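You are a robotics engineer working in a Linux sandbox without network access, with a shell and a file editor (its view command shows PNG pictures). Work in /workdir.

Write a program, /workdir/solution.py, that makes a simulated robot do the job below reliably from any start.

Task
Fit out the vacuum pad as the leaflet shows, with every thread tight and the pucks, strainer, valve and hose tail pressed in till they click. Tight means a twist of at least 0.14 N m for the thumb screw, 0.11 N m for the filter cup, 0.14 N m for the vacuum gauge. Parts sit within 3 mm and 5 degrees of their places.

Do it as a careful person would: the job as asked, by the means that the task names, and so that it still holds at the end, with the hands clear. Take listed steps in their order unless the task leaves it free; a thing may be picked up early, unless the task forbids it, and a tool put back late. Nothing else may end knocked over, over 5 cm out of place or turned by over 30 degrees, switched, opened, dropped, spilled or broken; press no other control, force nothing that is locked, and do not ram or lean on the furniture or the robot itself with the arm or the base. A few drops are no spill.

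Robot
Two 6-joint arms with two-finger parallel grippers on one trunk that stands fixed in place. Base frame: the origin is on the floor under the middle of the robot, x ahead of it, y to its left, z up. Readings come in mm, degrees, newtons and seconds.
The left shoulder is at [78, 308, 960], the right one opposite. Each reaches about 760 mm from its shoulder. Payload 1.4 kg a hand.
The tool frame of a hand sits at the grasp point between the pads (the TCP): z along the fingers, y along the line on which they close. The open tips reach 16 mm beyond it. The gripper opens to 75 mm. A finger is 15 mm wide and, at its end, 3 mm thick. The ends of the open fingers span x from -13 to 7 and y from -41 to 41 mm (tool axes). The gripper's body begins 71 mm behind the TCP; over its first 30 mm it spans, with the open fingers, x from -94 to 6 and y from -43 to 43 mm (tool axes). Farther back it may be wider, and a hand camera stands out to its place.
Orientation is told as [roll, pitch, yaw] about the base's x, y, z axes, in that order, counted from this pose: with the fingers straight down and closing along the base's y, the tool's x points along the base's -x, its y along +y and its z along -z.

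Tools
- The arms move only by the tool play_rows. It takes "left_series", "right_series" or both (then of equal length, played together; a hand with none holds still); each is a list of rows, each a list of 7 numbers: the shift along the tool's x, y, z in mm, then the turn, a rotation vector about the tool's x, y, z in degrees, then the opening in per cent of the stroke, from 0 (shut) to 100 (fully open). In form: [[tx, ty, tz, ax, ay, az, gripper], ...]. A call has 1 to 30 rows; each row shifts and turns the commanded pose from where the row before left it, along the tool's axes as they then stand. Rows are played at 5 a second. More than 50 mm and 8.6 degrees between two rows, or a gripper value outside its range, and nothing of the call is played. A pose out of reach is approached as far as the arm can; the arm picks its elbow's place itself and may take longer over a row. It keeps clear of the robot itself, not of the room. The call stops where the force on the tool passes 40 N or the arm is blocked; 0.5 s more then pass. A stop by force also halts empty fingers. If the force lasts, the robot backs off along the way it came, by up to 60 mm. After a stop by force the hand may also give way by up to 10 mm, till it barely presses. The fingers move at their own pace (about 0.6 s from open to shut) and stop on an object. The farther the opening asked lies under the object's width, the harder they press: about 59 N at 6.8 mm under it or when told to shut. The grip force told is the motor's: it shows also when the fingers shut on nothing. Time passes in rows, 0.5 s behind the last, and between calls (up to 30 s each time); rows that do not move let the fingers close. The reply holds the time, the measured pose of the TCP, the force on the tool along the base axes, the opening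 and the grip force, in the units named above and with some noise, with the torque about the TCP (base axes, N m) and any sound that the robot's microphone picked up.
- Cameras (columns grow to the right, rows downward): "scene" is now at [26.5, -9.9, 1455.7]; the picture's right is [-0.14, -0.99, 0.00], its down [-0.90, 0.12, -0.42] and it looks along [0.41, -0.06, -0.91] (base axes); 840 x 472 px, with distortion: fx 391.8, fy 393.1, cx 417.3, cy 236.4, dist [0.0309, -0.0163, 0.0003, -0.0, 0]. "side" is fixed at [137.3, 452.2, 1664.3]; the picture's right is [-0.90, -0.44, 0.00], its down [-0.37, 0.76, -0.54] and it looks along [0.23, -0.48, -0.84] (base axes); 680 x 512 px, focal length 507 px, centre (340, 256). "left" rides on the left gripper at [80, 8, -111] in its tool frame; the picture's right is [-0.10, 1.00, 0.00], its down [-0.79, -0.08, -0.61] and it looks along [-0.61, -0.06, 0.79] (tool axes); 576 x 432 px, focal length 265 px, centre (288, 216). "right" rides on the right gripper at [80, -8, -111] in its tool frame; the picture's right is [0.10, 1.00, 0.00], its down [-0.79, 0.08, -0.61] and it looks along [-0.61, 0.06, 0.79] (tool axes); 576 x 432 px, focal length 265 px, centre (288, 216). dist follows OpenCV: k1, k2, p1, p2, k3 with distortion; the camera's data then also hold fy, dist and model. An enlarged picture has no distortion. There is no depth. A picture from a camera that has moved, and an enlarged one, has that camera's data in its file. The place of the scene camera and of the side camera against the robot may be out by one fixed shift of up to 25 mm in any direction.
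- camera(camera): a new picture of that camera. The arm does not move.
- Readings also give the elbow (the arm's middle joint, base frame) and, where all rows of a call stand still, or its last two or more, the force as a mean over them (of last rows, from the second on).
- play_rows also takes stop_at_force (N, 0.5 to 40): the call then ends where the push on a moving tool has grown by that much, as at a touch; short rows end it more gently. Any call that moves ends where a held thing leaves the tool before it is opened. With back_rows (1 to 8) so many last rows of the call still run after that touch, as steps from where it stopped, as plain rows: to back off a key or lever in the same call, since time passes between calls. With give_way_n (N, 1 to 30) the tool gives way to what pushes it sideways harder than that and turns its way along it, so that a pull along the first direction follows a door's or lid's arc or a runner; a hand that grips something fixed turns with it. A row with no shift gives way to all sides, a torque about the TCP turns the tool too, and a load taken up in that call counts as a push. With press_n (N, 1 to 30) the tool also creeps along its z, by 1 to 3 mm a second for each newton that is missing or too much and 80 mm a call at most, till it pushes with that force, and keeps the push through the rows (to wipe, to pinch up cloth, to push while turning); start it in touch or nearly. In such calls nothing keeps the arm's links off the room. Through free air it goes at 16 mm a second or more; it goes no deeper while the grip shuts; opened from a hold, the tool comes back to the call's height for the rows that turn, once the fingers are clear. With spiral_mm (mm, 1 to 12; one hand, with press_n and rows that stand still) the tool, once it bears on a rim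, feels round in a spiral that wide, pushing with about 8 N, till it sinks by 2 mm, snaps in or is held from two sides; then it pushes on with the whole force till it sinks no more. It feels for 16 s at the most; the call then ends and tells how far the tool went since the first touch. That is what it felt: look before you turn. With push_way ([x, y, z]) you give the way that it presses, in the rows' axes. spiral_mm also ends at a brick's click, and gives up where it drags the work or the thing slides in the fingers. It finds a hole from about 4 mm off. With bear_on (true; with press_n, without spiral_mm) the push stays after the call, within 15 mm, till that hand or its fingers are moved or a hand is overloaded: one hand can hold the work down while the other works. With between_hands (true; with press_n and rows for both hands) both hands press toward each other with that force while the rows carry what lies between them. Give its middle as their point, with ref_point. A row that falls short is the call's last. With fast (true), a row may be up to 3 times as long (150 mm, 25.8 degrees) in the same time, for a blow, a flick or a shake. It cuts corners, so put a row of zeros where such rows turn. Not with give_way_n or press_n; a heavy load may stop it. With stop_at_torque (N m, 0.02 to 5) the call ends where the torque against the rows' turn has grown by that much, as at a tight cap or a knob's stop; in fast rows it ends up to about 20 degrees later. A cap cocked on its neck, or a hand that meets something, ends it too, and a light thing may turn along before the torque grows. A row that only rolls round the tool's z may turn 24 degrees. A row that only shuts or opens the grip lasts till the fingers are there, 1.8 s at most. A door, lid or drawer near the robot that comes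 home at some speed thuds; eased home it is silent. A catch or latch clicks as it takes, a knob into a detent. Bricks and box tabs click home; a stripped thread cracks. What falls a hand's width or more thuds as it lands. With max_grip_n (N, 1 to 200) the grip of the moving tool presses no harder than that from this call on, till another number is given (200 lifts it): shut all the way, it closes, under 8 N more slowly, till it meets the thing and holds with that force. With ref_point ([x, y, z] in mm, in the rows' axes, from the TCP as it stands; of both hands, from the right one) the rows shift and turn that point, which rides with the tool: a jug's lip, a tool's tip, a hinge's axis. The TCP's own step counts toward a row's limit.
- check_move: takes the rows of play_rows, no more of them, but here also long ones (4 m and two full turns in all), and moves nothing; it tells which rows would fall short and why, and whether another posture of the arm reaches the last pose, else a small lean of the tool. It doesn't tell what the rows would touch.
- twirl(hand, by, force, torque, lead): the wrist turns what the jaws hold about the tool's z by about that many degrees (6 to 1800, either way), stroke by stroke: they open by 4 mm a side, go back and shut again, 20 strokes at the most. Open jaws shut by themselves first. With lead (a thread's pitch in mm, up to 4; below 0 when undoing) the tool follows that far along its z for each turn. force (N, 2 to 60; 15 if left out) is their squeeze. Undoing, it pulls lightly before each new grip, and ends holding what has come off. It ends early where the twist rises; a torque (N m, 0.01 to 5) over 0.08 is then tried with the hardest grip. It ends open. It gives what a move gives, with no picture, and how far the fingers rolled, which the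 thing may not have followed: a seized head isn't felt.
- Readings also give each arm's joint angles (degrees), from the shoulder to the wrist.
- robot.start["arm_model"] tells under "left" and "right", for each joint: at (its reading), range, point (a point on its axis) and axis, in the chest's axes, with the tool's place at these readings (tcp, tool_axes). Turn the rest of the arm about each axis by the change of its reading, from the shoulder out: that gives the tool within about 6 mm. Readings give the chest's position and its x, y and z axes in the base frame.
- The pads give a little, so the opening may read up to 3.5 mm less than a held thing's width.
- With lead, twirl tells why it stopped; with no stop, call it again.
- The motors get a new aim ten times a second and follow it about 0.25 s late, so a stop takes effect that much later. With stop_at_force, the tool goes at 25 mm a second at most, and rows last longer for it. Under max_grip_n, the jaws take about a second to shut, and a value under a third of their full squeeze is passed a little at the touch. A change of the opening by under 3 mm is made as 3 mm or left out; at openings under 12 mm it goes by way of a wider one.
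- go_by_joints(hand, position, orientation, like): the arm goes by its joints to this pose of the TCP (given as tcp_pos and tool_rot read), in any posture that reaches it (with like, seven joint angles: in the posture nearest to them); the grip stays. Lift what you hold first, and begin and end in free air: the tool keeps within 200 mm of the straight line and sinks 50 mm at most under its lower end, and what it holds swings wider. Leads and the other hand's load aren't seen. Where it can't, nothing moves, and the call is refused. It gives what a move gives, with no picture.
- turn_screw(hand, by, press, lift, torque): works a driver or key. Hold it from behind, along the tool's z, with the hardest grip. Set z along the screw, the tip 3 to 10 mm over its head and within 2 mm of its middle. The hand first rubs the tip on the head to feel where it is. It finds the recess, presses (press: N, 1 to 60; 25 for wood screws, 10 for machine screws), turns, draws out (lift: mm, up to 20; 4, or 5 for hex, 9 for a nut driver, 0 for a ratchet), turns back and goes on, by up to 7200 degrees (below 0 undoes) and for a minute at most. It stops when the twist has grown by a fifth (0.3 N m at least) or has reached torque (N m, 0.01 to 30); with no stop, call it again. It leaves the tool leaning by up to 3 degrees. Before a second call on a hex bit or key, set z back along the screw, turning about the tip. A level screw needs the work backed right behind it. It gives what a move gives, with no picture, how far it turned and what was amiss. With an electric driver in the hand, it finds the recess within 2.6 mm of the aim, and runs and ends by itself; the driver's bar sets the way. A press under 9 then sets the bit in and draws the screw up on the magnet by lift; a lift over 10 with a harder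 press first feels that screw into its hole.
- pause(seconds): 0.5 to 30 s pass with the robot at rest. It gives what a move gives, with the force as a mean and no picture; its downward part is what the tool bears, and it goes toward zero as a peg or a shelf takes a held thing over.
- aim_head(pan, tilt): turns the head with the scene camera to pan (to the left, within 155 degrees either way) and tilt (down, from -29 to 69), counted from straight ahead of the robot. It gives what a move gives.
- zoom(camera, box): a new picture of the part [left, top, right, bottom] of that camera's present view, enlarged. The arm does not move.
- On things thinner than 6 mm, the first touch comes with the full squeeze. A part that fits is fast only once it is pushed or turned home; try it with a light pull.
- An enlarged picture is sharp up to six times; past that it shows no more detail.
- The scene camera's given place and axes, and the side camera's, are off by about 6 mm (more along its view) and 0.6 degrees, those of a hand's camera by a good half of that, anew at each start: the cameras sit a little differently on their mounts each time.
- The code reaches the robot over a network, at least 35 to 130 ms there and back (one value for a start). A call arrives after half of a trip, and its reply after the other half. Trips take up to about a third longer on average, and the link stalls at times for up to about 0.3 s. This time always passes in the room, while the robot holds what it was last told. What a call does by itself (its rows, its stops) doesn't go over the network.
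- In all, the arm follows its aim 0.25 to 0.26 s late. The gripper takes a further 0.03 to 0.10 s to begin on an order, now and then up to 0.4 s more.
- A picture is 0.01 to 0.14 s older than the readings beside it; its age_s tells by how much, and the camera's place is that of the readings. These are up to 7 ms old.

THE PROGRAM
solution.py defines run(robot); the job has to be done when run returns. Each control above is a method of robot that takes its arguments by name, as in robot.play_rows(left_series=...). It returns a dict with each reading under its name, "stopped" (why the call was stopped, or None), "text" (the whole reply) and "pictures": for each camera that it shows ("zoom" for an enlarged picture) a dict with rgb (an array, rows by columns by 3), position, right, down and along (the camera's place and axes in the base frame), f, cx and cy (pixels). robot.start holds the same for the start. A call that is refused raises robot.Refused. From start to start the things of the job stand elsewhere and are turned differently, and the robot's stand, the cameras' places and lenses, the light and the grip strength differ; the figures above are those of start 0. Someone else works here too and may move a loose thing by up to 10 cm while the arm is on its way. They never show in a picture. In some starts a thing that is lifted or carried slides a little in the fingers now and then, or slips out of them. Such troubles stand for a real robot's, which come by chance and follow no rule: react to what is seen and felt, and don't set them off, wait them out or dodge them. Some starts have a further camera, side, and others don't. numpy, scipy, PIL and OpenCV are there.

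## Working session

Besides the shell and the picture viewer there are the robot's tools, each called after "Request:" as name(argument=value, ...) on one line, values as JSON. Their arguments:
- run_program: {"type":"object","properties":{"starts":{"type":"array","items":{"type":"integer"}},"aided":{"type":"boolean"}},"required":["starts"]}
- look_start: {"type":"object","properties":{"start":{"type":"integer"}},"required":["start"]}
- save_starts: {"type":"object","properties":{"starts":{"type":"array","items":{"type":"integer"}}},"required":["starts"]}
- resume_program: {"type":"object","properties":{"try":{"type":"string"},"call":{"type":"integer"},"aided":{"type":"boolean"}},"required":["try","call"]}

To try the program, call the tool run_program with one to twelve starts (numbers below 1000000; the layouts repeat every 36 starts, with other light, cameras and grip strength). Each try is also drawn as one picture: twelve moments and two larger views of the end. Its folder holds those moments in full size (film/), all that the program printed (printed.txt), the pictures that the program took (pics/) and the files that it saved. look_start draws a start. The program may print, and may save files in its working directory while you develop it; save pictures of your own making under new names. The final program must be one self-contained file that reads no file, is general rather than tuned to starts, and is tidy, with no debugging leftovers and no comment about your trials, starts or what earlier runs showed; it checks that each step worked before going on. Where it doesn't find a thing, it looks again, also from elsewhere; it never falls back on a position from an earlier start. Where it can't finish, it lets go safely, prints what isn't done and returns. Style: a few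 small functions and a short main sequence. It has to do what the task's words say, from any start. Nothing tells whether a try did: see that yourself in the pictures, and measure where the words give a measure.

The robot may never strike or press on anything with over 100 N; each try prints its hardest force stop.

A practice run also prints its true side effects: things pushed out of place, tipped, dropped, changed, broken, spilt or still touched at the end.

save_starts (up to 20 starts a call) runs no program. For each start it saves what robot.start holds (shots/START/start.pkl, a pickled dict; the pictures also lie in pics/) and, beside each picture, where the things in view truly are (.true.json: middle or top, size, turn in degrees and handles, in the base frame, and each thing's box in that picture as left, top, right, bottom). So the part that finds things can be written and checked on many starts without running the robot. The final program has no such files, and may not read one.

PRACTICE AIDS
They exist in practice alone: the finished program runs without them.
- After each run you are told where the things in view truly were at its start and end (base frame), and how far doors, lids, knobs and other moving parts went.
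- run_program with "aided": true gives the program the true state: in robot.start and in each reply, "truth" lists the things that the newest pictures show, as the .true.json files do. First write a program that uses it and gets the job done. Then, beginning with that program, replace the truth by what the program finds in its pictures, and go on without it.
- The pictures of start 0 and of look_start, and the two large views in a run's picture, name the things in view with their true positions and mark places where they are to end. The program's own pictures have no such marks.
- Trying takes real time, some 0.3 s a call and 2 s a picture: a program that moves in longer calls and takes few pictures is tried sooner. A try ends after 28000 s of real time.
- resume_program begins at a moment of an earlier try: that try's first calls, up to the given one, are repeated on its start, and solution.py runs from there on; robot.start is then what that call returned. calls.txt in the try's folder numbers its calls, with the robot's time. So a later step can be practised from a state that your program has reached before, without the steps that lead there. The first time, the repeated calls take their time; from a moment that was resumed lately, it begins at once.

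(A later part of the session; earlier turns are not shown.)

```bash
cd /workdir; cat dev/ex.py; sed -n 1,269p src/b_shapes* | cut -c1-190
```

```text
import sys,time,os,traceback,copy; sys.path.insert(0,'/workdir/dev')
import lib
from lib import *
from dbg import *
np.set_printoptions(precision=1,suppress=True,linewidth=200)
def start_no(): return int(os.getcwd().split('start')[-1].split('_')[0])
NS=[0]
def slim(v):
    v=copy.copy(v); v.rgb=v.rgb.astype(np.float16); return v
def true_note(kind):
    t=TRUTH[0]
    if not t: return
    t=t['things'] if isinstance(t,dict) else t
    pad=[x for x in t if x['name']=='vacuum pad']
    if not pad: return
    P=pose(pad[0]['centre'])@turn(Z,pad[0]['yaw']+90)@pose([-14,48,19])
    for x in t:
        p=carry(inv(P),np.array(x['centre']))
        if all(w in x['name'] for w in kind.split()) and abs(p[0]-14)<125 and abs(p[1]+48)<140: note('   TRUE',kind,p,x['yaw']-pad[0]['yaw'],x['tilt'])
def _shot(label,view,things,others=(),crop=None,thing=None,head=None):
    if label=='measure' and things[-1].kind!='puck': true_note(things[-1].kind)
    NS[0]+=1; os.makedirs('sh',exist_ok=True); name='sh/%03d_%s'%(NS[0],label.replace(' ','_')); note('   #%d'%NS[0],label)
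    cv2.imwrite(name+'.jpg',overlay(view,things,others,crop=crop,up=1 if crop is None else 400)[...,::-1])
    if label!='survey': pickle.dump(dict(view=slim(view),things=[(t.kind,t.T) for t in things],others=[(t.kind,t.T,[k for k in FINGERS if FINGERS[k] is t.shape]) for t in others],thing=thing and (thing.kind,thing.T)),open(name+'.pkl','wb'))
def load_shot(f):
    d=pickle.load(open(f,'rb')); v=d['view']; v.rgb=v.rgb.astype(np.float32)
    return v,[Thing(*t) for t in d['things']],[Thing(k,T,FINGERS[w[0]] if w else None) for k,T,w in d['others']],d['thing'] and Thing(*d['thing'])
def safe(f):
    def run(robot):
        LOG[0]=open('log.txt','w'); SHOT[0]=_shot; t0=time.process_time()
        try: f(Log(robot,False))
        except Exception as e:
            m=('ERR',repr(e),[(x.lineno,x.name) for x in traceback.extract_tb(e.__traceback__)[1:]]); print(*m); note(*m)
        print('cpu',round(time.process_time()-t0))
    return run
def dump(b,path):
    R=b.link.robot; b.link.robot=None; vs=b.view,b.overview; b.view,b.overview=map(slim,vs)
    pickle.dump(b,open(path,'wb')); b.link.robot=R; b.view,b.overview=vs
    if R: note('checkpoint',path,'call',R.n)
def undump(path,robot=None):
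    b=pickle.load(open(path,'rb'))
    for v in b.view,b.overview: v.rgb=v.rgb.astype(np.float32)
    for t in b.things(): t.shape=SHAPES[t.kind]
    b.__dict__.setdefault('doubted',[]); b.failures=b.misses=0; b.bounds=b.centre+[[40-TABLE_EDGE,-520,-99],[300,520,99]]
    for t in b.things(): t.__dict__.setdefault('threaded',False)
    b.link.robot=robot
    if robot and 'left_tcp_pos' in robot.start: b.link.reply=robot.start
    return b
def begin(robot):
    b=get_ready(robot); shot('survey',b.view,b.things(b.leaflet)); return b
def prepare(b):
    note('===== clear'); r=persist(b,clear_way); note('===== draw'); print('prep',r,persist(b,draw_near,tries=3),round(b.link.reply['time']),end='; ')
def jobs(b,which=None,tries=6,stop=False):
    if not hasattr(b,'seats'): b.seats=leaflet_steps()
    for k,seat in enumerate(b.seats):
        if which is not None and k not in which: continue
        t=b.link.reply['time']; note('=====',k,seat.kind,t); r=persist(b,fit_part,seat,tries=tries); print(k,seat.kind[:5],'FAIL %s'%r if r else 'ok',b.failures or '',round(b.link.reply['time']-t),end='; ')
        if r and (stop or k==0): return
def grab(b,kind,key=lambda t:t.middle()[0]):
    t=b.link.reply['time']; note('===== grab',kind,t)
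    r=persist(b,lambda b: clear_away(b,[max((x for x in b.loose if x.kind==kind),key=key)]),tries=6); print('grab',kind,r or 'ok',b.failures,round(b.link.reply['time']-t),end='; ')
def whole(b,seats=None):
    b.seats=seats=seats or leaflet_steps()
    r=fit_all(b,seats[:12]) or fit_all(b,seats)
    print('RESULT',r,[s.kind for s in seats if not s.done],round(b.link.reply['time']),end='; ')
    persist(b,stand_back,tries=3)
def watch(log,names=('peck_in','let_go','poke','lift')):
    """after the calls made by these functions, look whether strips or pad have jumped"""
    last=[None]; inner=log.r
    class W:
        start=inner.start; Refused=inner.Refused
        def __getattr__(s,n):
            def f(**k):
                r=getattr(inner,n)(**k)
                st=[(x.name,x.lineno) for x in traceback.extract_stack() if x.filename.endswith('lib.py')]
                if log.on and (n=='go_by_joints' or n=='play_rows' and any(a in names for a,_ in st)):
                    t=inner.camera(camera='scene')['truth']; t=t['things'] if isinstance(t,dict) else t
                    now=np.array([[*x['centre'],x['tilt']] for x in t if 'strip' in x['name'] or x['name']=='vacuum pad'],float)
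                    if last[0] is not None and now.shape==last[0].shape and abs(now-last[0]).max()>1.5:
                        note('JOLT',r['time'],st[-6:-2],(now-last[0]).astype(int).tolist(),r['right_ft_force'])
                    last[0]=now
                return r
            return f
    log.r=W(); log.on=False

def strips_truth(b,label):
    t=b.link.robot.camera(camera='scene')['truth']; t=t['things'] if isinstance(t,dict) else t
    pad=[x for x in t if x['name']=='vacuum pad'][0]; P=pose(pad['centre'])@turn(Z,pad['yaw']+90)@pose([-14,48,19])
    out=[(carry(inv(P),np.array(x['centre'])).round(0).tolist(),x['tilt']) for x in t if 'strip' in x['name']]
    note('TRUTH',label,out); print(label,[o[0][2] for o in out],end='; ')
def nudge(b,seat,way,dist):
    place=seat.pose(b); hand,tools=fingertip(b,carry(place,np.array([[20,-11*way,3.5],[20,(dist-9)*way,3.5]])),b.relief(seat.thing),10)
    b.use(hand); hand.travel(pose(35*Z)@tools[0],b.relief(),0); hand.settle(tools[0]); hand.line(tools[1],2,rest=2); note('nudged',hand.reading('ft_force')); hand.line(pose(40*Z)@hand.pose(),5); hand.grip(50)
def spill(b,seat,where):
    thing=seat.thing; b.fitted.remove(thing); b.loose.append(thing)
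    try:
        hand=take(b,thing,b.route(seat.kind,seat.goal(b),thing))
        hand.line(b.pad.T@where@inv(b.pad.T)@hover(hand.source,45),10); hand.line(b.pad.T@where@inv(b.pad.T)@hover(hand.source,17),10); let_go(hand)
    finally:
        if thing in b.loose: b.loose.remove(thing)
        b.fitted.append(thing); thing.T=seat.pose(b)
def sabotage(b,label,f,*a):
    note('===== sabotage',label); t=b.link.reply['time']
    try: f(b,*a)
    except Trouble as e: print('sab failed',e,end='; '); note('sab failed',e); b.upset=True
    persist(b,stand_back,tries=2); strips_truth(b,label); r=fit_all(b,b.seats); persist(b,stand_back,tries=2); strips_truth(b,'-> %s %d'%(r,b.link.reply['time']-t))
def wedge(b,seat,roll):
    thing=seat.thing; b.fitted.remove(thing); b.loose.append(thing)
    try:
        hand=take(b,thing,b.route(seat.kind,seat.goal(b),thing))
        place=seat.pose(b); spin=min(HALF_TURNS,key=lambda S:norm(gap(place@S,thing.T)[3:]))
        at=lambda z: place@pose([0,-0.5*np.sign(roll),z])@turn(X,roll)@spin@inv(hand.hold)
        hand.line(at(25),10,4); hand.settle(at(8)); hand.line(at(3),1.5,push=-3*Z,rest=2); let_go(hand)
    finally:
        if thing in b.loose: b.loose.remove(thing)
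        b.fitted.append(thing); thing.T=seat.pose(b)
def sab(b,seats,label,f,*a):
    note('===== sabotage',label); t=b.link.reply['time']
    try: f(b,*a)
    except Trouble as e: print('sab failed',e,end='; '); note('sab failed',e); b.upset=True
    persist(b,stand_back,tries=2); r=fit_all(b,seats); print(label,'->',r,round(b.link.reply['time']-t))

def monitor(log,b):
    """after every move, a close picture of the plate and the truth"""
    inner=log.r; os.makedirs('mon',exist_ok=True); f=open('mon.txt','w'); last=[None]; k=[0]
    px=b.head.project(b.pad.T[:3,3]); w=190; h=int(w*b.head.size[1]/b.head.size[0]); box=[int(px[0]-w/2),int(px[1]-h/2)]; box+=[box[0]+w,box[1]+h]
    class W:
        start=inner.start; Refused=inner.Refused
        def __getattr__(s,n):
            def g(**kw):
                r=getattr(inner,n)(**kw)
                st=[x.name for x in traceback.extract_stack() if x.filename.endswith(('lib.py','solution.py')) and x.name not in ('call','play','persist','run','<lambda>')]
                if n in ('play_rows','go_by_joints','pause') and not (n=='play_rows' and 'travel' in st) and not 'take' in st:
                    z=inner.zoom(camera='scene',box=box); t=z['truth']; t=t['things'] if isinstance(t,dict) else t; k[0]+=1
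                    cv2.imwrite('mon/%04d.jpg'%k[0],z['pictures']['zoom']['rgb'][...,::-1],[1,92])
                    now={}
                    for x in t:
                        if 'strip' in x['name'] or x['name']=='vacuum pad': now.setdefault(x['name'][:4],[]).append([int(v) for v in (*x['centre'],x['yaw'],x['tilt'])])
                    ch=''
                    if last[0]:
                        for q in now:
                            if len(now[q])==len(last[0].get(q,[])) and now[q]!=last[0][q]: ch+=' %s%s'%(q,(np.array(now[q])-last[0][q]).tolist())
                    last[0]=now
                    print(k[0],r['time'],'>'.join(st[-4:]),r['left_ft_force'],r['right_ft_force'],'thud' if 'thud' in r['text'] else '','CHANGE'+ch if ch else '',file=f,flush=True)
                return r
            return g
    log.r=W()

class Kick:
    """measures the pad's shift (head camera, a puck's centroid) after every arm call"""
    def __init__(s,b,log):
        s.b,s.inner,s.on,s.last,s.events=b,log.r,False,None,[]; s.start,s.Refused=s.inner.start,s.inner.Refused; log.r=s
        s.p=carry(b.pad.T,np.array([-38,27,8.]))
    def where(s):
        h=s.b.head; c=h.project(s.p); e=np.rint(h.size/6); lo=np.rint(c-e/2)
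        r=s.inner.zoom(camera='scene',box=[int(k) for k in (*lo,*(lo+e))]); v=view_of(r['pictures']['zoom'],h.C)
        w=np.clip((v.rgb[...,2]-v.rgb[...,0])/(v.rgb.sum(2)+1)*10-0.7,0,1); g=np.mgrid[:v.size[0],:v.size[1]].T
        w=w*(norm(g-v.project(s.p),axis=2)<22*v.scale(s.p)); m=w.sum()
        t=r['truth']; st=[(x['centre'][2],x['tilt']) for x in t if 'strip' in x['name']]
        return v.on_level((g*w[...,None]).sum((0,1))/max(m,1),s.p[2]),m,st
    def __getattr__(s,n):
        def f(**k):
            r=getattr(s.inner,n)(**k)
            if s.on and n=='play_rows':
                p,m,st=s.where()
                if s.last is None: s.last=p,m,st
                if abs(m/s.last[1]-1)<0.08:
                    d=(p-s.last[0])@s.b.pad.T[:3,:3]
                    if norm(d)>0.13 or st!=s.last[2]:
                        names=[x.name for x in traceback.extract_stack() if x.filename.endswith('lib.py')][:-3]
                        note('KICK %.2f %.2f'%tuple(d[:2]),r['time'],names,st if st!=s.last[2] else '',r['right_ft_force']); s.events.append('%s %.1f,%.1f%s'%(names[-2:],*d[:2],' STRIP' if st!=s.last[2] else ''))
                    s.last=p,m,st; s.p=p
                else: note('  (hidden)',m/s.last[1])
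            return r
        return f
def state48(robot):
    robot.play_rows(right_series=[[0,0,-10,0,0,0,68]]*7)
    if os.path.exists('/workdir/dev/ck/r48.pkl'):
        b=undump('/workdir/dev/ck/r48.pkl',robot); b.link.call('pause',seconds=0.5)
        for h in b.hands: h.aim=h.read_pose(); h.parked=False; h.park()
        return b
    robot.start=dict(robot.pause(seconds=0.5),pictures={n:robot.camera(camera=n)['pictures'][n] for n in ('left','right')})
    keep=lib.spot_pad,lib.locate
    def on_pad(T):
        M=T@pose([0,-109,-17]); return [Thing(s.kind,(T if s.host=='pad' else M)@s.T) for k,s in enumerate(leaflet_steps()) if k not in (8,16,17)]
    def spot(view):
        _,T=match_pad(view,np.array([380,8,777.]),200,[-1.5,0,1.5],3); return T
    lib.spot_pad=spot
    lib.locate=lambda view,kind,poses,radius,others=(),*a,**k: keep[1](view,kind,poses,radius,list(others)+(on_pad(poses[0]) if kind=='pad' else []),*a,**k)
    b=get_ready(robot); lib.spot_pad,lib.locate=keep; print(b.pad.middle(),b.table); b.seats=leaflet_steps(); b.loose=[]
    for k,s in enumerate(b.seats):
        if k not in (8,11,16,17): s.thing=Thing(s.kind,s.pose(b)); b.fitted.append(s.thing); s.done=True
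    b.survey(); dump(b,'/workdir/dev/ck/r48.pkl'); return b
# ---------------------------------------------------------------- shapes of the things

def box(material, xs, ys, zs):
    return material, np.array(list(itertools.product(xs, ys, zs)), float)


def lathe(material, profile, at=np.eye(4), sides=32):
    """A convex piece turned about z from a profile of (radius, height) pairs."""
    around = turn(Z, np.arange(sides) * 360 / sides)[:, :3, 0]
    return material, carry(at, np.vstack([r * around + z * Z for r, z in profile]))


def drum(material, radius, low, high, chamfer=0.0, **options):
    profile = [(radius - chamfer, low), (radius, low + chamfer), (radius, high - chamfer), (radius - chamfer, high)]
    return lathe(material, sorted(set(profile)), **options)


def hole(material, x, y, z, radius):
    """A round mark on a level face; it runs clockwise, as the material lies outside."""
    return material, np.array([x, y, z]) + radius * turn(Z, np.arange(20) * -18)[:, :3, 0]


def frame(material, x, y, z, way):
    """A rectangular mark on a level face, with the material inside (way 1) or outside (way -1)."""
    return material, np.array([[x, y, z], [-x, y, z], [-x, -y, z], [x, -y, z]], float)[::way]


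def skin(corners, spacing):
    """Points spread over the surface of a convex piece."""
    points = []
    for triangle in corners[ConvexHull(corners).simplices]:
        n = int(norm(triangle - np.roll(triangle, 1, 0), axis=1).max() / spacing) + 1
        points += [np.array([i, j, n - i - j]) / n @ triangle for i in range(n + 1) for j in range(n + 1 - i)]
    points = np.vstack([corners, points])
    return points[np.unique(np.rint(points / spacing * 1.3), axis=0, return_index=True)[1]]


class Shape:
    """A rigid body made of convex pieces, with samples along its edges and marks."""

    def __init__(self, pieces, marks=(), spacing=1.5):
        self.pieces, self.planes, edges = pieces, [], []
        for material, corners in pieces:
            hull = ConvexHull(corners)
            self.planes.append(np.unique(hull.equations.round(5), axis=0))
            for face, others in enumerate(hull.neighbors):
                for k, other in enumerate(others):
                    a, b = hull.equations[[face, other], :3]
                    if face < other and a @ b < 0.9999:
                        edges.append((material, *corners[np.delete(hull.simplices[face], k)], a, b, a + b))
        for material, line in marks:
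            edges += [(material, p, q, Z, Z, np.cross(q - p, Z)) for p, q in zip(line, np.roll(line, -1, 0))]
        material, start, end, face_a, face_b, outward = (np.array(column) for column in zip(*edges))
        length = norm(end - start, axis=1)
        count = np.ceil(length / spacing).astype(int)
        edge, part = np.repeat(np.arange(len(count)), count), np.concatenate([(np.arange(n) + 0.5) / n for n in count])
        self.points = start[edge] + (end - start)[edge] * part[:, None]
        self.material, self.length = material[edge], (length / count)[edge]
        self.tangent, self.outward = unit(end - start)[edge], unit(outward)[edge]
        self.face_a, self.face_b = face_a[edge], face_b[edge]
        bend = (self.face_a * self.face_b).sum(1)
        self.drawn = (bend < 0.3) | (bend > 0.9999)
        self.rim = ~self.drawn & (bend < 0.75) & (np.maximum(abs(self.face_a[:, 2]), abs(self.face_b[:, 2])) > 0.99)
        self.holes = np.reshape([line.mean(0) for _, line in marks if len(line) > 4], (-1, 3))
        self.corners = np.vstack([corners for _, corners in pieces])
        self.middle = (self.corners.min(0) + self.corners.max(0)) / 2
        self.radius = norm(self.corners - self.middle, axis=1).max()
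        self.skin = np.vstack([skin(corners, 5 * spacing) for _, corners in pieces])

    def blocks(self, points, eye):
        """Which of the points this shape hides from the eye (both in its own frame)."""
        hidden, ray = np.zeros(len(points), bool), eye - points
        for (material, _), planes in zip(self.pieces, self.planes):
            if material != "clear":
                height, climb = points @ planes[:, :3].T + planes[:, 3] + 0.06, ray @ planes[:, :3].T
                cross = -height / np.where(climb == 0, 1e-9, climb)
                hidden |= np.where(climb < 0, cross, 0).max(1, initial=0) < np.where(climb < 0, 0.7, cross).min(1)
        return hidden


class Thing:
    def __init__(self, kind, T, shape=None):
        self.kind, self.T, self.shape = kind, T, shape or SHAPES[kind]
        self.score = self.quality = self.shown = 0  # how well it matched a picture, and how much of its outline showed
        self.threaded = False  # whether it has been turned into a thread

    def middle(self):
        return carry(self.T, self.shape.middle)

    def holds(self, point, margin):
        """Whether a point lies within a margin of the box around the thing."""
        return (abs(carry(inv(self.T), point) - self.shape.middle) < np.ptp(self.shape.corners, axis=0) / 2 + margin).all()

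    def hides(self, points, eye):
        back = inv(self.T)
        return self.shape.blocks(carry(back, points), carry(back, eye))

    def outline(self, eye, others=(), rims=False):
        """Indices of the edge samples that show from the eye, with or without the soft rims of round faces."""
        shape, own_eye = self.shape, carry(inv(self.T), eye)
        a, b = (((own_eye - shape.points) * face).sum(1) > 0 for face in (shape.face_a, shape.face_b))
        index = np.flatnonzero((a != b) | (a & b & shape.drawn) | (rims & shape.rim & (a & b | (shape.material == "clear"))))
        index = index[~shape.blocks(shape.points[index], own_eye)]
        for other in others:
            index = index[~other.hides(carry(self.T, shape.points[index]), eye)]
        return index


def of_kind(kind, things):
    return [thing for thing in things if thing.kind == kind]


PUCK_HOLES = list(itertools.product((38, -38), (27, -27)))
BOARD = box("pine", (-140, 140), (-115, 115), (0, 18))
PLATE = box("metal", (-89.3, 89.3), (-74.7, 74.7), (-17, 0))
SIDEWAYS = pose([0, 0, 8.5]) @ turn(X, -90)
SHAPES = {
    "pad": Shape([PLATE, box("wood", (-106, 134), (-183, 87), (-37, -17))],
                 [frame("metal", 81.6, 66.6, 0, -1), frame("metal", 68.4, 53.4, 0, 1), hole("metal", 0, 0, 0, 6)]
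                 + [hole("metal", x, y, 0, 3.3) for x, y in PUCK_HOLES]
                 + [hole("wood", 114, y, -17, 4.5) for y in (-50, 50)]
                 + [hole("wood", x, -145, -17, 3) for x in (-40, 40)], spacing=3),
    "plate": Shape([PLATE], spacing=8),
    "left board": Shape([BOARD], [hole("pine", -110, y, 18, 3.6) for y in (75, 25, -25, -75)]
                        + [hole("pine", x, -90, 18, 4.6) for x in (-20, 80)], spacing=4),
    "right board": Shape([BOARD, drum("beech", 3.5, 18, 29, at=pose([-11, 81, 0]), sides=8)],
                         [hole("pine", -110, y, 18, r) for y, r in ((80, 4.6), (25, 6.2), (-30, 3.3), (-85, 3.3))]
                         + [hole("pine", x, 80, 18, 4.6) for x in (-60, 100)], spacing=4),
    "leaflet": Shape([("paper", carry(turn(Y, 29), box("paper", (0, 2), (-217, 217), (0, 302))[1])),
                      box("paper", (15, 190), (-217, 217), (0, 3))], spacing=8),
    "manifold": Shape([box("metal", (-82, 82), (-18, 18), (0, 24)), box("metal", (-55, 55), (-48, -18), (0, 6)),
                       drum("brass", 14, 24, 30, 0.8, at=pose(-28 * X)), drum("brass", 3.5, 30, 41, 0.8, at=pose(-28 * X)),
                       drum("brass", 7, 18, 34, at=SIDEWAYS, sides=6), drum("brass", 2.5, 34, 46, 0.6, at=SIDEWAYS)],
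                      [hole("metal", x, 0, 24, 4.6) for x in (-67, 22, 66.5)] + [hole("metal", x, -36, 6, 3.8) for x in (-40, 40)],
                      spacing=2.5),
    "screw": Shape([drum("black", 11, 20, 32, 0.8), drum("black", 6.5, 0, 20), drum("steel", 2.5, -14, 0, 0.6)]),
    "puck": Shape([drum("blue", 10, 0, 8, 0.8), drum("blue", 3, -9, 0, 0.6)]),
    "strainer": Shape([drum("bronze", 9.5, 0, 8, 0.8), drum("bronze", 5.5, -8, 0, 0.6)]),
    "long strip": Shape([box("black", (-81, 81), (-5.7, 5.7), (-6.1, 6.1))], spacing=2),
    "short strip": Shape([box("black", (-53, 53), (-5.7, 5.7), (-6.1, 6.1))], spacing=2),
    "fence": Shape([box("beech", (-70, 70), (-7.6, 7.6), (0, 35.6))]
                   + [drum("beech", 4, -12, 0, 0.6, at=pose(x * X)) for x in (-50, 50)], spacing=2),
    "cartridge": Shape([drum("cream", 9, 0, 24, 0.5)], [hole("cream", 0, 0, 24, 4)]),
    "cup": Shape([drum("clear", 18, 0, 36.8, 0.5), drum("clear", 18, 36.8, 40, 0.5)]),
    "gauge": Shape([drum("black", 21, 11, 30, 1.8), drum("brass", 7, 0, 11, sides=6), drum("brass", 4, -11, 0, 0.6)],
                   [hole("black", 0, 0, 30, 19.2), ("paper", hole("paper", 0, 0, 30, 19.2)[1][::-1])]),
    "hose tail": Shape([drum("brass", 7.5, 0, 14, 0.8), drum("brass", 4.2, 14, 32.5, 0.8), drum("brass", 4, -11, 0, 0.6)]),
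    "valve": Shape([drum("red", 10, 18, 28, 1.2), drum("brass", 8, 0, 18, 0.6), drum("brass", 4, -11, 0, 0.6)]),
}

# how many there are, what gives them away, the size of such a patch, the least share of the part that shows it,
# the quality of a sure match, and the tilts at which they lie
Part = collections.namedtuple("Part", "count clues patch share sure rests")
PARTS = {
    "manifold": Part(1, ["brass"], 14, 0.02, 0.62, []),
    "fence": Part(1, ["beech"], 30, 0.55, 0.72, []),
    "puck": Part(4, ["blue"], 10, 0.4, 0.7, [51, 90]),
    "valve": Part(1, ["red"], 8, 0.15, 0.55, [80, 90]),
    "long strip": Part(2, ["black"], 10, 0.62, 0.8, []),
    "short strip": Part(2, ["black"], 10, 0.62, 0.76, []),
    "gauge": Part(1, ["whiter", "black"], 30, 0.52, 0.52, [54, 90]),
    "screw": Part(2, ["black"], 14, 0.42, 0.62, [78, 90]),
    "strainer": Part(1, ["bronze"], 10, 0.4, 0.72, [64, 90]),
    "hose tail": Part(1, ["brass"], 8, 0.4, 0.62, [75, 90, 105]),
    "cartridge": Part(1, ["whiter"], 12, 0.09, 0.6, [90]),
    "cup": Part(1, ["greener"], 30, 0.25, 0.5, [90]),
}
WEIGHTS = {"manifold": 4.6}  # newtons

FINGER = [(16, -6, 3), (-12, -32, 7), (-42, -60, 17), (-58, -103, 22), (-71, -103, 22)]  # z, back edge, thickness


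def finger_pieces(way, swell):
    rings = [box("dark", (back - swell, 6 + swell), (-way * swell / 2, way * (thick + swell)), (z,))[1] for z, back, thick in FINGER]
    return [("dark", np.vstack(pair)) for pair in zip(rings, rings[1:])]


FINGERS = {way: Shape(finger_pieces(way, 1.2), spacing=20) for way in (1, -1)}
PALM = [box("dark", (-102, 8), (-45, 45), (-121, -65)), box("dark", (-81, -7), (-38, 38), (-206, -109)),
        box("dark", (0, 105), (-27, 27), (-148, -100))]
FINGER_SKIN = np.vstack([skin(corners + [0, 0, extra], spacing)
                         for (_, corners), spacing, extra in zip(finger_pieces(1, 0), (6, 14, 18, 24), (0.7, 2, 5, 5))])
PALM_SKIN = np.vstack([skin(corners, spacing) for (_, corners), spacing in zip(PALM, (20, 36, 20))])


def hand_skin(*widths):
    """Points on a hand with its fingers at these widths, in the tool's frame."""
    return np.vstack([PALM_SKIN] + [(FINGER_SKIN + width / 2 * Y) * [1, way, 1] for width in widths for way in (1, -1)])


class Relief:
    """The height of the things over every square millimetre, also grown sideways by some margins."""

    CORNER, SIZE, MARGINS = np.array([0, -800]), np.array([1000, 1600]), (0, 1, 2, 4, 7)

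    def __init__(self, things, table):
        self.table, height = table, np.full(self.SIZE, table, np.float32)
        height[:165] = 905  # the robot's stand
        self.holes = np.vstack([carry(thing.T, thing.shape.holes) for thing in things])
        self.midline = np.mean([thing.T[1, 3] for thing in things if "board" in thing.kind])
        for thing in things:
            for (_, corners), planes in zip(thing.shape.pieces, thing.shape.planes):
                corners = carry(thing.T, corners)[:, :2] - self.CORNER
                (x0, y0), (x1, y1) = np.clip([corners.min(0), corners.max(0) + 1], 0, self.SIZE).astype(int)
                planes = planes @ inv(thing.T)
                cells = np.mgrid[x0:x1, y0:y1].transpose(1, 2, 0) + self.CORNER
                rising = planes[:, 2] > -1e-3
                levels = -(cells @ planes[:, :2].T + planes[:, 3]) / np.where(rising, planes[:, 2].clip(1e-3), planes[:, 2])
                top, bottom = levels[..., rising].min(-1), levels[..., ~rising].max(-1)
                if thing.kind == "pad":
                    x, y, z = np.moveaxis(carry(inv(thing.T), np.dstack([cells, top])), -1, 0)
                    top -= 5 * (z > -1) * (abs(np.maximum(abs(x) - 75, abs(y) - 60)) < 6.6)  # the groove
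                height[x0:x1, y0:y1] = np.maximum(height[x0:x1, y0:y1], np.where(top > bottom, top, 0))
        discs = [cv2.getStructuringElement(cv2.MORPH_ELLIPSE, (2 * r + 1,) * 2) for r in self.MARGINS]
        self.heights = np.stack([cv2.dilate(height, disc) for disc in discs], -1)
        self.floor = cv2.erode(height, discs[2])

    def cells(self, points):
        return tuple(np.moveaxis(np.clip(np.rint(points[..., :2]).astype(int) - self.CORNER, 0, self.SIZE - 1), -1, 0))

    def under(self, points):
        return self.heights[self.cells(points)]

    def depth(self, points):
        """How deep points lie in the things, not counting those that just graze a side."""
        return self.floor[self.cells(points)] - points[..., 2]

    def rest(self, thing):
        """The pose in which a thing comes to rest when it is let down from about its present one."""
        T, points = thing.T, thing.shape.points[::2]
        if T[2, 2] > 0.9 and points[:, 2].min() < -8:
            near_hole = norm(carry(T, points)[:, None, :2] - self.holes[:, :2], axis=2).min(1) < 9
            points = points[(points[:, 2] > -0.1) | ~near_hole]
        for reach in 4, 2, 0.7, 0.3:
            tilts = np.mgrid[-3:4, -3:4, :1].reshape(3, -1).T * reach
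            poses = about(carry(T, thing.shape.middle), turn(tilts)) @ T
            lifts = self.depth(carry(poses, points)).max(1)
            best = (lifts + 0.04 * norm(tilts, axis=1)).argmin()
            T = pose(lifts[best] * Z) @ poses[best]
        return T

    def sink(self, poses, points, eye):
        """The poses, each moved along the eye's line of sight to the lowest place that is free for its points."""
        placed = carry(poses, points)
        rays = placed.mean(1) - eye
        heights = self.table + np.array([0, 6, 12, 18, 20, 28, 37, 50])[:, None] - placed[..., 2].min(1)
        shifts = rays * (heights / rays[:, 2])[..., None]
        buried = (self.depth(placed + shifts[:, :, None]) > 1.5).mean(-1)
        return pose(shifts[np.maximum(buried, 0.06).argmin(0), np.arange(len(poses))]) @ poses

    def bears(self, poses, points):
        """Whether, in each pose, the points rest on something on all sides of their middle."""
        placed = carry(poses, points)
        touching = placed[..., 2] < self.under(placed)[..., 3] + 4
        spans = (placed - placed.mean(1, keepdims=True)) @ turn(Z, np.arange(0, 360, 30))[:, :3, 0].T
        return ((spans > -8) & touching[..., None]).any(1).all(1)

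    def room(self, poses, points):
        """For each pose, how many of the margins a hand's points keep; 0 is a collision.

        Behind the fingers the points lie far apart, so there they need the widest margin."""
        kept = []
        for chunk in np.array_split(poses, len(poses) // 300 + 1):
            placed = carry(chunk, points)
            clear = (placed[..., 2:] > self.under(placed)) & (abs(placed[..., 1:2] - self.midline) < 600)  # a wall may stand beyond
            kept.append((clear.all(1) & clear[:, points[:, 2] < -35, -1:].all(1)).sum(1))
        return np.concatenate(kept)
```

```bash
cd /workdir; ls runs | tail -12; cat runs/078_start49/printed.txt | cut -c1-150 | tail -32; ls runs/078_start49/pics | tail -70 | tr '\n' ' '; cat src/d_survey*; cat dev/gm.py dev/sheet.py
```

```text
077_start42
077_start43
078_start46
078_start47
078_start48
078_start49
079_start48
080_start48
081_start48
082_start48
083_start48
084_start48
Trying again, as the puck is not where it was
Trying again, as the puck had to be shoved
Trying again, as the long strip is not where it was
Trying again, as the long strip is not where it was
Trying again, as the long strip is not where it was
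Trying again, as the long strip is not where it was
Trying again, as the long strip is not where it was
Trying again, as the fingers missed the long strip
Trying again, as the long strip is not where it was
Trying again, as there is no way to take the long strip
Trying again, as the long strip is not where it was
Trying again, as the long strip had to be shoved
Trying again, as the long strip is not where it was
Trying again, as the fingers missed the long strip
Trying again, as the long strip had to be shoved
Trying again, as there is no way to take the long strip
Trying again, as the long strip is not where it was
Trying again, as the long strip had to be shoved
Not done, because the long strip had to be shoved: long strip
728_zoom.json 728_zoom.png 731_zoom.json 731_zoom.png 738_zoom.json 738_zoom.png 752_zoom.json 752_zoom.png 755_zoom.json 755_zoom.png 762_zoom.json 762_zoom.png 766_zoom.json 766_zoom.png 768_zoom.json 768_zoom.png 773_zoom.json 773_zoom.png 781_zoom.json 781_zoom.png 783_zoom.json 783_zoom.png 789_zoom.json 789_zoom.png 798_zoom.json 798_zoom.png 801_zoom.json 801_zoom.png 816_zoom.json 816_zoom.png 819_zoom.json 819_zoom.png 826_zoom.json 826_zoom.png 831_zoom.json 831_zoom.png 833_zoom.json 833_zoom.png 842_zoom.json 842_zoom.png 845_zoom.json 845_zoom.png 867_zoom.json 867_zoom.png 870_zoom.json 870_zoom.png 880_zoom.json 880_zoom.png 884_zoom.json 884_zoom.png 889_zoom.json 889_zoom.png 907_zoom.json 907_zoom.png 910_zoom.json 910_zoom.png 946_zoom.json 946_zoom.png 949_zoom.json 949_zoom.png 956_zoom.json 956_zoom.png 970_zoom.json 970_zoom.png 973_zoom.json 973_zoom.png 982_zoom.json 982_zoom.png 997_zoom.json 997_zoom.png # ---------------------------------------------------------------- the table as the head camera sees it

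PAD_HEIGHT, BOARD_HEIGHT = 37, 18
SHARP = 1500  # focal length (pixels) of the enlarged view of the table


def match_pad(view, middle, half, yaws, pitch):
    """Best (score, pose) of a flat pattern of the pad, a bright plate on a warm board, around a point."""
    corner, best = np.array([-118, -195, 0]), (-1, None)
    pattern = np.zeros((264 // pitch, 294 // pitch, 2), np.float32)
    pattern[12 // pitch:252 // pitch, 12 // pitch:282 // pitch] = 0, 0.7
    pattern[24 // pitch:207 // pitch, 120 // pitch:270 // pitch] = 0.8, 0
    grid = np.mgrid[-half:half:pitch, -half:half:pitch, :1].transpose(1, 2, 3, 0)[:, :, 0]
    for yaw in yaws:
        points = carry(pose(middle) @ turn(Z, yaw), grid)
        tone = tones(view, view.sample(view.project(points)))
        scores = cv2.matchTemplate(tone[..., :2].copy(), pattern, cv2.TM_CCOEFF_NORMED)
        if scores.max() > best[0]:
            best = scores.max(), pose(points[np.unravel_index(scores.argmax(), scores.shape)]) @ turn(Z, yaw) @ pose(-corner)
    return best


def spot_pad(view, height=775):
    """A rough pose of the pad anywhere in the view."""
    _, T = match_pad(view, view.on_level(view.centre, height), 600, range(0, 360, 8), 6)
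    yaws = rotvec(T)[2] + np.arange(-6, 7, 1.5)
    score, T = max((match_pad(view, T[:3, 3] + rise * Z, 280, yaws, 3) for rise in (-20, 0, 20)), key=lambda found: found[0])
    if score < 0.6:
        raise Trouble("the pad is not to be seen")
    return T


def plate_white(view, T):
    """The colour of the bare plate, which serves as white."""
    rgb = view.sample(view.project(carry(T, np.mgrid[-60:61:6, -48:49:6, :1].reshape(3, -1).T)))
    return np.median(rgb[rgb[:, 2] >= np.percentile(rgb[:, 2], 40)], 0)


def stitch(tiles, overview, focal):
    """One large view from enlarged pictures of a camera, evened out to the overview's exposure."""
    corners = np.vstack([(np.array([[0, 0], tile.size - 1]) - tile.centre) / tile.focal for tile in tiles]) * focal
    low, size = np.floor(corners.min(0)), np.ceil(np.ptp(corners, axis=0)).astype(int)
    total, count = np.zeros((size[1], size[0], 3), np.float32), np.full((size[1], size[0], 1), 1e-6, np.float32)
    for tile in tiles:
        probe = np.mgrid[20:tile.size[0] - 20:8, 20:tile.size[1] - 20:8].T.reshape(-1, 2)
        gain = np.median((overview.sample(overview.project(tile.eye + 500 * tile.ray(probe))) + 1) / (tile.sample(probe) + 1), 0)
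        warp = np.column_stack([np.eye(2) * focal / tile.focal, -low - tile.centre * focal / tile.focal])
        weight = np.outer(*(np.minimum(np.arange(n), np.arange(n)[::-1]).clip(0, 20) ** 2 for n in tile.size[::-1]))
        layer = cv2.warpAffine(np.dstack([tile.rgb * gain * weight[..., None], weight]).astype(np.float32), warp, tuple(size))
        total += layer[..., :3]
        count += layer[..., 3:]
    return View(total / count, overview.C, focal, -low, overview.white)


def attitudes(kind, heading=None, leaning=False):
    """The ways in which a kind of thing may lie, as rotations.

    A long one may be known to point along a heading, and a round one may be leaning on something."""
    def product(yaws, *tilts):
        yaws = yaws if heading is None else heading + np.arange(-4, 5, 2)
        return (turn(Z, yaws)[:, None] @ np.array(tilts)).reshape(-1, 4, 4)

    if kind == "manifold":
        return product(np.arange(0, 360, 6), np.eye(4), *turn(turn(Z, np.arange(0, 360, 45))[:, :3, 0], 13))
    if kind == "fence":
        return product(np.arange(0, 180, 4), np.eye(4), turn(X, 90), turn(X, -90))
    if "strip" in kind:
        return product(np.arange(0, 180, 3), *turn(Y, [0, 14, -14, 30, -30]))
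    return np.vstack([turn(Y, [0] if kind == "cup" else [0, 180]), product(np.arange(0, 360, 15), *turn(Y, PARTS[kind].rests))]
                     + [product(np.arange(0, 360, 24), *turn(Y, [20, 38, 68, 112, 135, 158]))] * leaning)


def peaks(image, size, least):
    """Pixels at which the blurred image peaks, the highest first and at least size apart."""
    small = cv2.GaussianBlur(cv2.resize(image, None, fx=0.25, fy=0.25, interpolation=cv2.INTER_AREA), (0, 0), size / 12)
    while small.max() > least:
        row, column = np.unravel_index(small.argmax(), small.shape)
        yield np.array([column, row]) * 4 + 1.5
        cv2.circle(small, (int(column), int(row)), int(size / 2), 0, -1)


FLAT = (10, 10, 0.3, 0.05, 0.05, 3)  # how far a thing that stands flat on the table may be out


def find_fixture(view, kind, place, others):
    """A board or the leaflet near the place where it belongs."""
    poses = (pose(place + np.outer([-60, 0, 60], X))[:, None] @ turn(Z, np.arange(-6, 7, 2))).reshape(-1, 4, 4)
    rough = locate(view, kind, poses, 70, others, FLAT)
    return refine(view, rough, others, 10, (0, 0, 1.5), 0, FLAT)


def follow_flat(view, thing, others):
    """The pad or a board located again; it may have been slid over the table."""
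    near = refine(view, thing, others, 8, (0, 0, 1), 0, FLAT)
    far = refine(view, thing, others, 45 if near.quality > 0.55 else 110, (0, 0, 12), 0, FLAT)
    return max(near, refine(view, far, others, 8, (0, 0, 1), 0, FLAT), key=lambda seen: seen.score)


def clue_maps(view, point):
    """For each clue to a part that lies about as far off as the point, from 0 to 1 how much each pixel shows it."""
    tone, gain, scale = tones(view), np.float32([50, 120, 400]), view.scale(point)
    small = cv2.resize(tone, None, fx=0.25 / scale, fy=0.25 / scale, interpolation=cv2.INTER_AREA)
    around = cv2.medianBlur(np.clip(small * gain + 128, 0, 255).astype(np.uint8), 21)
    bright, warm, green = np.moveaxis(tone - cv2.resize((around - np.float32(128)) / gain, tuple(view.size)), -1, 0)
    return {"whiter": np.clip((bright - warm / 2 - 0.2) / 0.3, 0, 1) * (tone[..., 1] < 0.33),
            "greener": np.clip((green - warm / 5) / 0.09, 0, 1) * (abs(bright) < 0.6),
            **{material: likeness(tone, material) for material in ("brass", "beech", "blue", "red", "black", "bronze")}}


def resting_poses(kind, point, relief, eye, heading=None):
    """The poses in which a part may rest on the relief if the eye sees its middle at the point."""
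    shape = SHAPES[kind]
    poses = relief.sink(pose(point) @ attitudes(kind, heading) @ pose(-shape.middle), shape.skin, eye)
    if "strip" in kind:
        borne = relief.bears(poses, shape.skin)
        poses = poses[borne] if borne.any() else poses
    if shape.corners[:, 2].min() > -8:
        return poses
    in_holder = relief.sink(poses[:1], shape.skin[shape.skin[:, 2] >= 0], eye)
    if kind == "fence":
        return np.vstack([poses, relief.sink(poses[::3], shape.skin[shape.skin[:, 2] >= 0], eye)])
    return np.vstack([in_holder, poses[1:]]) if norm(relief.holes - in_holder[0, :3, 3], axis=1).min() < 4 else poses


RESTING = (4, 4, 0.8, 0.6, 0.6, 10)  # how far a part may be from a pose in which it rests


def substance(view, thing, maps, hidden=()):
    """A factor on a match's quality, under 1 where too little within its outline shows the part's clues, as with a shadow."""
    part, within = PARTS[thing.kind], cover(view, [thing], 0) & ~cover(view, hidden, 1)
    share = sum(maps[clue][within].sum() for clue in part.clues) / max(within.sum(), 1)
    return min(1, 0.3 + 0.7 * share / part.share)


def convincing(seen, leniency):
    """Whether a match in a close view is good enough; a thin bezel never matches well, and a shadow may look like a strip."""
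    least = {"gauge": 0.45, "long strip": 0.68, "short strip": 0.68}.get(seen.kind, 0.56)
    return seen.quality > least - leniency and seen.shown > 1.5 * seen.shape.radius


def credit(thing, doubted):
    """A match's quality, less for each time that such a part was sought there in vain."""
    places = [carry(other.T, other.shape.skin) for other in of_kind(thing.kind, doubted)]
    return thing.quality * 0.85 ** sum(norm(points - thing.middle(), axis=1).min() < 12 for points in places)


def recognise(view, thing, others, relief):
    """How a part lies, by a close view; it is taken to rest on the relief unless the view clearly says otherwise."""
    kind, shape, heading = thing.kind, thing.shape, None
    if shape.radius > 40:
        free = search(view, thing, others, 20, 10)
        heading = np.degrees(np.arctan2(free.T[1, 0], free.T[0, 0]))
    else:
        poses = np.vstack([pose(thing.middle()) @ attitudes(kind, leaning=True) @ pose(-shape.middle), thing.T[None]])
        poses = (pose(np.outer([-6, 6], unit(thing.middle() - view.eye)))[:, None] @ poses).reshape(-1, 4, 4)
        free = refine(view, locate(view, kind, poses, 20, others, keep=6), others, 3, 8, 8, (8, 6))
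    plain = locate(view, kind, resting_poses(kind, free.middle(), relief, view.eye, heading), shape.radius / 5, others, RESTING, 5)
    if shape.radius < 40:
        guesses = [plain, locate(view, kind, pose(free.middle()) @ attitudes(kind) @ pose(-shape.middle), 3, others, (4, 4, 4, 1, 1, 8))]
    else:
        guesses = [refine(view, thing, others, 4, (0, 0, 1), 0, RESTING)] * ("strip" in kind)
    for resting in [free] if shape.radius < 40 else [free, plain, thing]:
        for radius in 12, 4:
            resting = refine(view, Thing(kind, relief.rest(resting)), others, radius, (0, 0, 2), 1.5, RESTING)
        guesses.append(resting)
    resting = max(guesses, key=lambda seen: seen.quality + 0.04 * (seen is plain))
    note(" rest/free", resting.quality, free.quality, angle_between(free.T[:3, 2], Z), free.middle() - resting.middle())  # DEBUG
    buried = relief.depth(carry(free.T, shape.skin[shape.skin[:, 2] > -7])).max()
    return resting if resting.quality > free.quality - 0.09 - max(buried - 2, 0) / 40 else free


def find_part(view, kind, maps, ground, relief, taken, doubted):
    """The best candidate for a part where the maps show its clues, or None; the relief is that of the ground."""
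    shape, best = SHAPES[kind], None
    clue = sum(maps[name] for name in PARTS[kind].clues) * ~cover(view, taken, 2)
    size = PARTS[kind].patch * view.scale(view.on_level(view.size / 2, relief.table))
    for _ in range(8):
        pixel = next(peaks(clue, size, 0.08), None)
        if pixel is None or best and best.quality > PARTS[kind].sure:
            break
        point = view.on_level(pixel, relief.table + 20)
        if shape.radius > 40:
            anchor, radius = (np.array([-28, 0, 30]), 16) if kind == "manifold" else (shape.middle, 0.8 * shape.radius)
            point = locate(view, kind, pose(point) @ attitudes(kind) @ pose(-anchor), radius, keep=5, taken=taken).middle()
        thing = locate(view, kind, resting_poses(kind, point, relief, view.eye), 14, ground, (3, 4), 4, taken)
        thing.quality = credit(thing, doubted) * substance(view, thing, maps)
        best = thing if best is None or thing.quality > best.quality else best
        clue = cv2.circle(clue * ~cover(view, [thing], 3), pixel.astype(int).tolist(), int(size), 0, -1)
    return best


import sys,json; sys.path.insert(0,'/workdir/dev')
from ex import *
def load(d,k):
    j=json.load(open(f'runs/{d}/pics/{k}_zoom.json')); j['rgb']=cv2.imread(f'runs/{d}/pics/{k}_zoom.png')[...,::-1].copy()
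    v=view_of(j); v.white=np.full(3,np.percentile(v.rgb,97)); return v
ims=[]
for d,M,ks in (('078_start49',pose([348,-151,760])@turn(Z,5)@pose([0,1.5,0]),(1519,1533,1536,1624)),('078_start48',pose([380,-101,760]),(1443,1498,1516,1519))):
    for k in ks:
        v=load(d,k); m=Thing('manifold',M); cup=lambda m:[Thing('cup',m.T@pose([-28,0,24])),Thing('gauge',m.T@pose([22,0,30]))]
        m=search(v,m,cup(m),40,4); m=refine(v,m,cup(m),4)
        S=m.T@pose([22,0,26.2]); hs=np.arange(0,13,2) if k not in (1519,1443,1498) or (d,k)==('078_start48',1519) else np.arange(8,28,3)
        g=locate(v,'gauge',S@pose(np.outer(hs,Z)),3,(),(2,2,4,5,5,1))
        print(d,k,round(m.quality,2),round(g.quality,2),gap(S,g.T))
        ims.append(cv2.resize(overlay(v,[m,g]),(533,400)))
sheet(ims,3)
"""contact sheet of hand close-ups (and optionally head zooms) between two calls: sheet.py dir from to [cols] [head]"""
import sys,glob,os,json,cv2,numpy as np
d,a,z=sys.argv[1],int(sys.argv[2]),int(sys.argv[3]); n=int(sys.argv[4]) if len(sys.argv)>4 else 5; head=len(sys.argv)>5
T={int(l.split()[0]):l.split()[1] for l in open(d+'/calls.txt')}
num=lambda f:int(os.path.basename(f).split('_')[0])
fs=[f for f in sorted(glob.glob(d+'/pics/*_zoom.png'),key=num) if a<=num(f)<=z and (json.load(open(f[:-3]+'json'))['position'][2]>1350)==head]
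w=1600//n; ims=[]
for f in fs:
    im=cv2.resize(cv2.imread(f),(w,w*3//4),interpolation=cv2.INTER_AREA); cv2.putText(im,'%d %ss'%(num(f),T.get(num(f),'')),(4,16),0,0.5,(0,255,255),2); ims.append(im)
ims+=[ims[0]*0]*(-len(ims)%n)
cv2.imwrite('pics/m.png',np.vstack([np.hstack(ims[k:k+n]) for k in range(0,len(ims),n)])); print(len(fs))
```

```bash
cd /workdir; ls runs/078_start49/pics | sed 's/_.*//' | sort -n | uniq | awk '$1>1560' | tr '\n' ' '; python3 dev/sheet.py runs/078_start49 1640 2000 5; tail -3 runs/078_start49/calls.txt
```

```text
1624 1627 1630 1640 1644 1646 1655 1658 1674 1677 1684 1688 1690 1699 1702 1723 1724 1729 1730 1733 1734 1737 1738 1741 1742 1745 1746 1753 1754 1755 1756 1757 1758 1759 1760 1761 1762 1765 1768 1775 1776 1777 1778 1779 1780 1781 1782 1783 1784 1787 1790 1793 1796 1800 1803 1808 1811 1814 1817 1820 1825 1830 1837 1838 1839 1840 1841 1842 1843 1844 1845 1846 1849 1856 1857 1858 1859 1860 1861 1862 1863 1864 1865 1868 1872 1875 1878 1881 1884 1889 1892 1895 1898 1901 1908 1909 1910 1911 1912 1913 1914 1915 1916 1917 1920 1927 1928 1929 1930 1931 1932 1933 1934 1935 1936 1939 1942 1945 1949 1952 1955 1960 1963 1966 1969 1974 1977 1980 1997 1998 1999 2000 2001 2002 2003 2004 2005 2006 2009 2016 2017 2018 2019 2020 2021 2022 2023 2024 2025 2028 2031 2035 2038 2041 2044 2049 2052 2055 2058 2061 2068 2069 2070 2071 2072 2073 2074 2075 2076 2077 2080 2083 2090 2091 2092 2093 2094 2095 2096 2097 2098 2099 2102 2105 2108 2111 2114 2118 2123 2126 2129 2132 2135 2154 2155 2156 2157 2158 2159 2160 2161 2162 2163 2166 2173 2174 2175 2176 2177 2178 2179 2180 2181 2182 2185 2188 2191 2194 2197 2200 2205 2209 2212 2215 2220 2225 2228 2241 2242 2243 2244 2245 2246 2247 2248 2249 2250 2253 2270 2271 2272 2273 2274 2275 2276 2277 2278 2279 2282 2285 2288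 2291 2294 2297 2302 2305 2309 2312 2315 2322 2323 2324 2325 2326 2327 2328 2329 2330 2331 2334 2341 2342 2343 2344 2345 2346 2347 2348 2349 2350 2353 2356 2359 2362 2365 2368 2373 2376 2379 2382 2385 2388 2408 2409 2410 2411 2412 2413 2414 2415 2416 2417 65
2340 3366.4 s zoom
2341 3366.5 s zoom
2342 3366.6 s zoom
```

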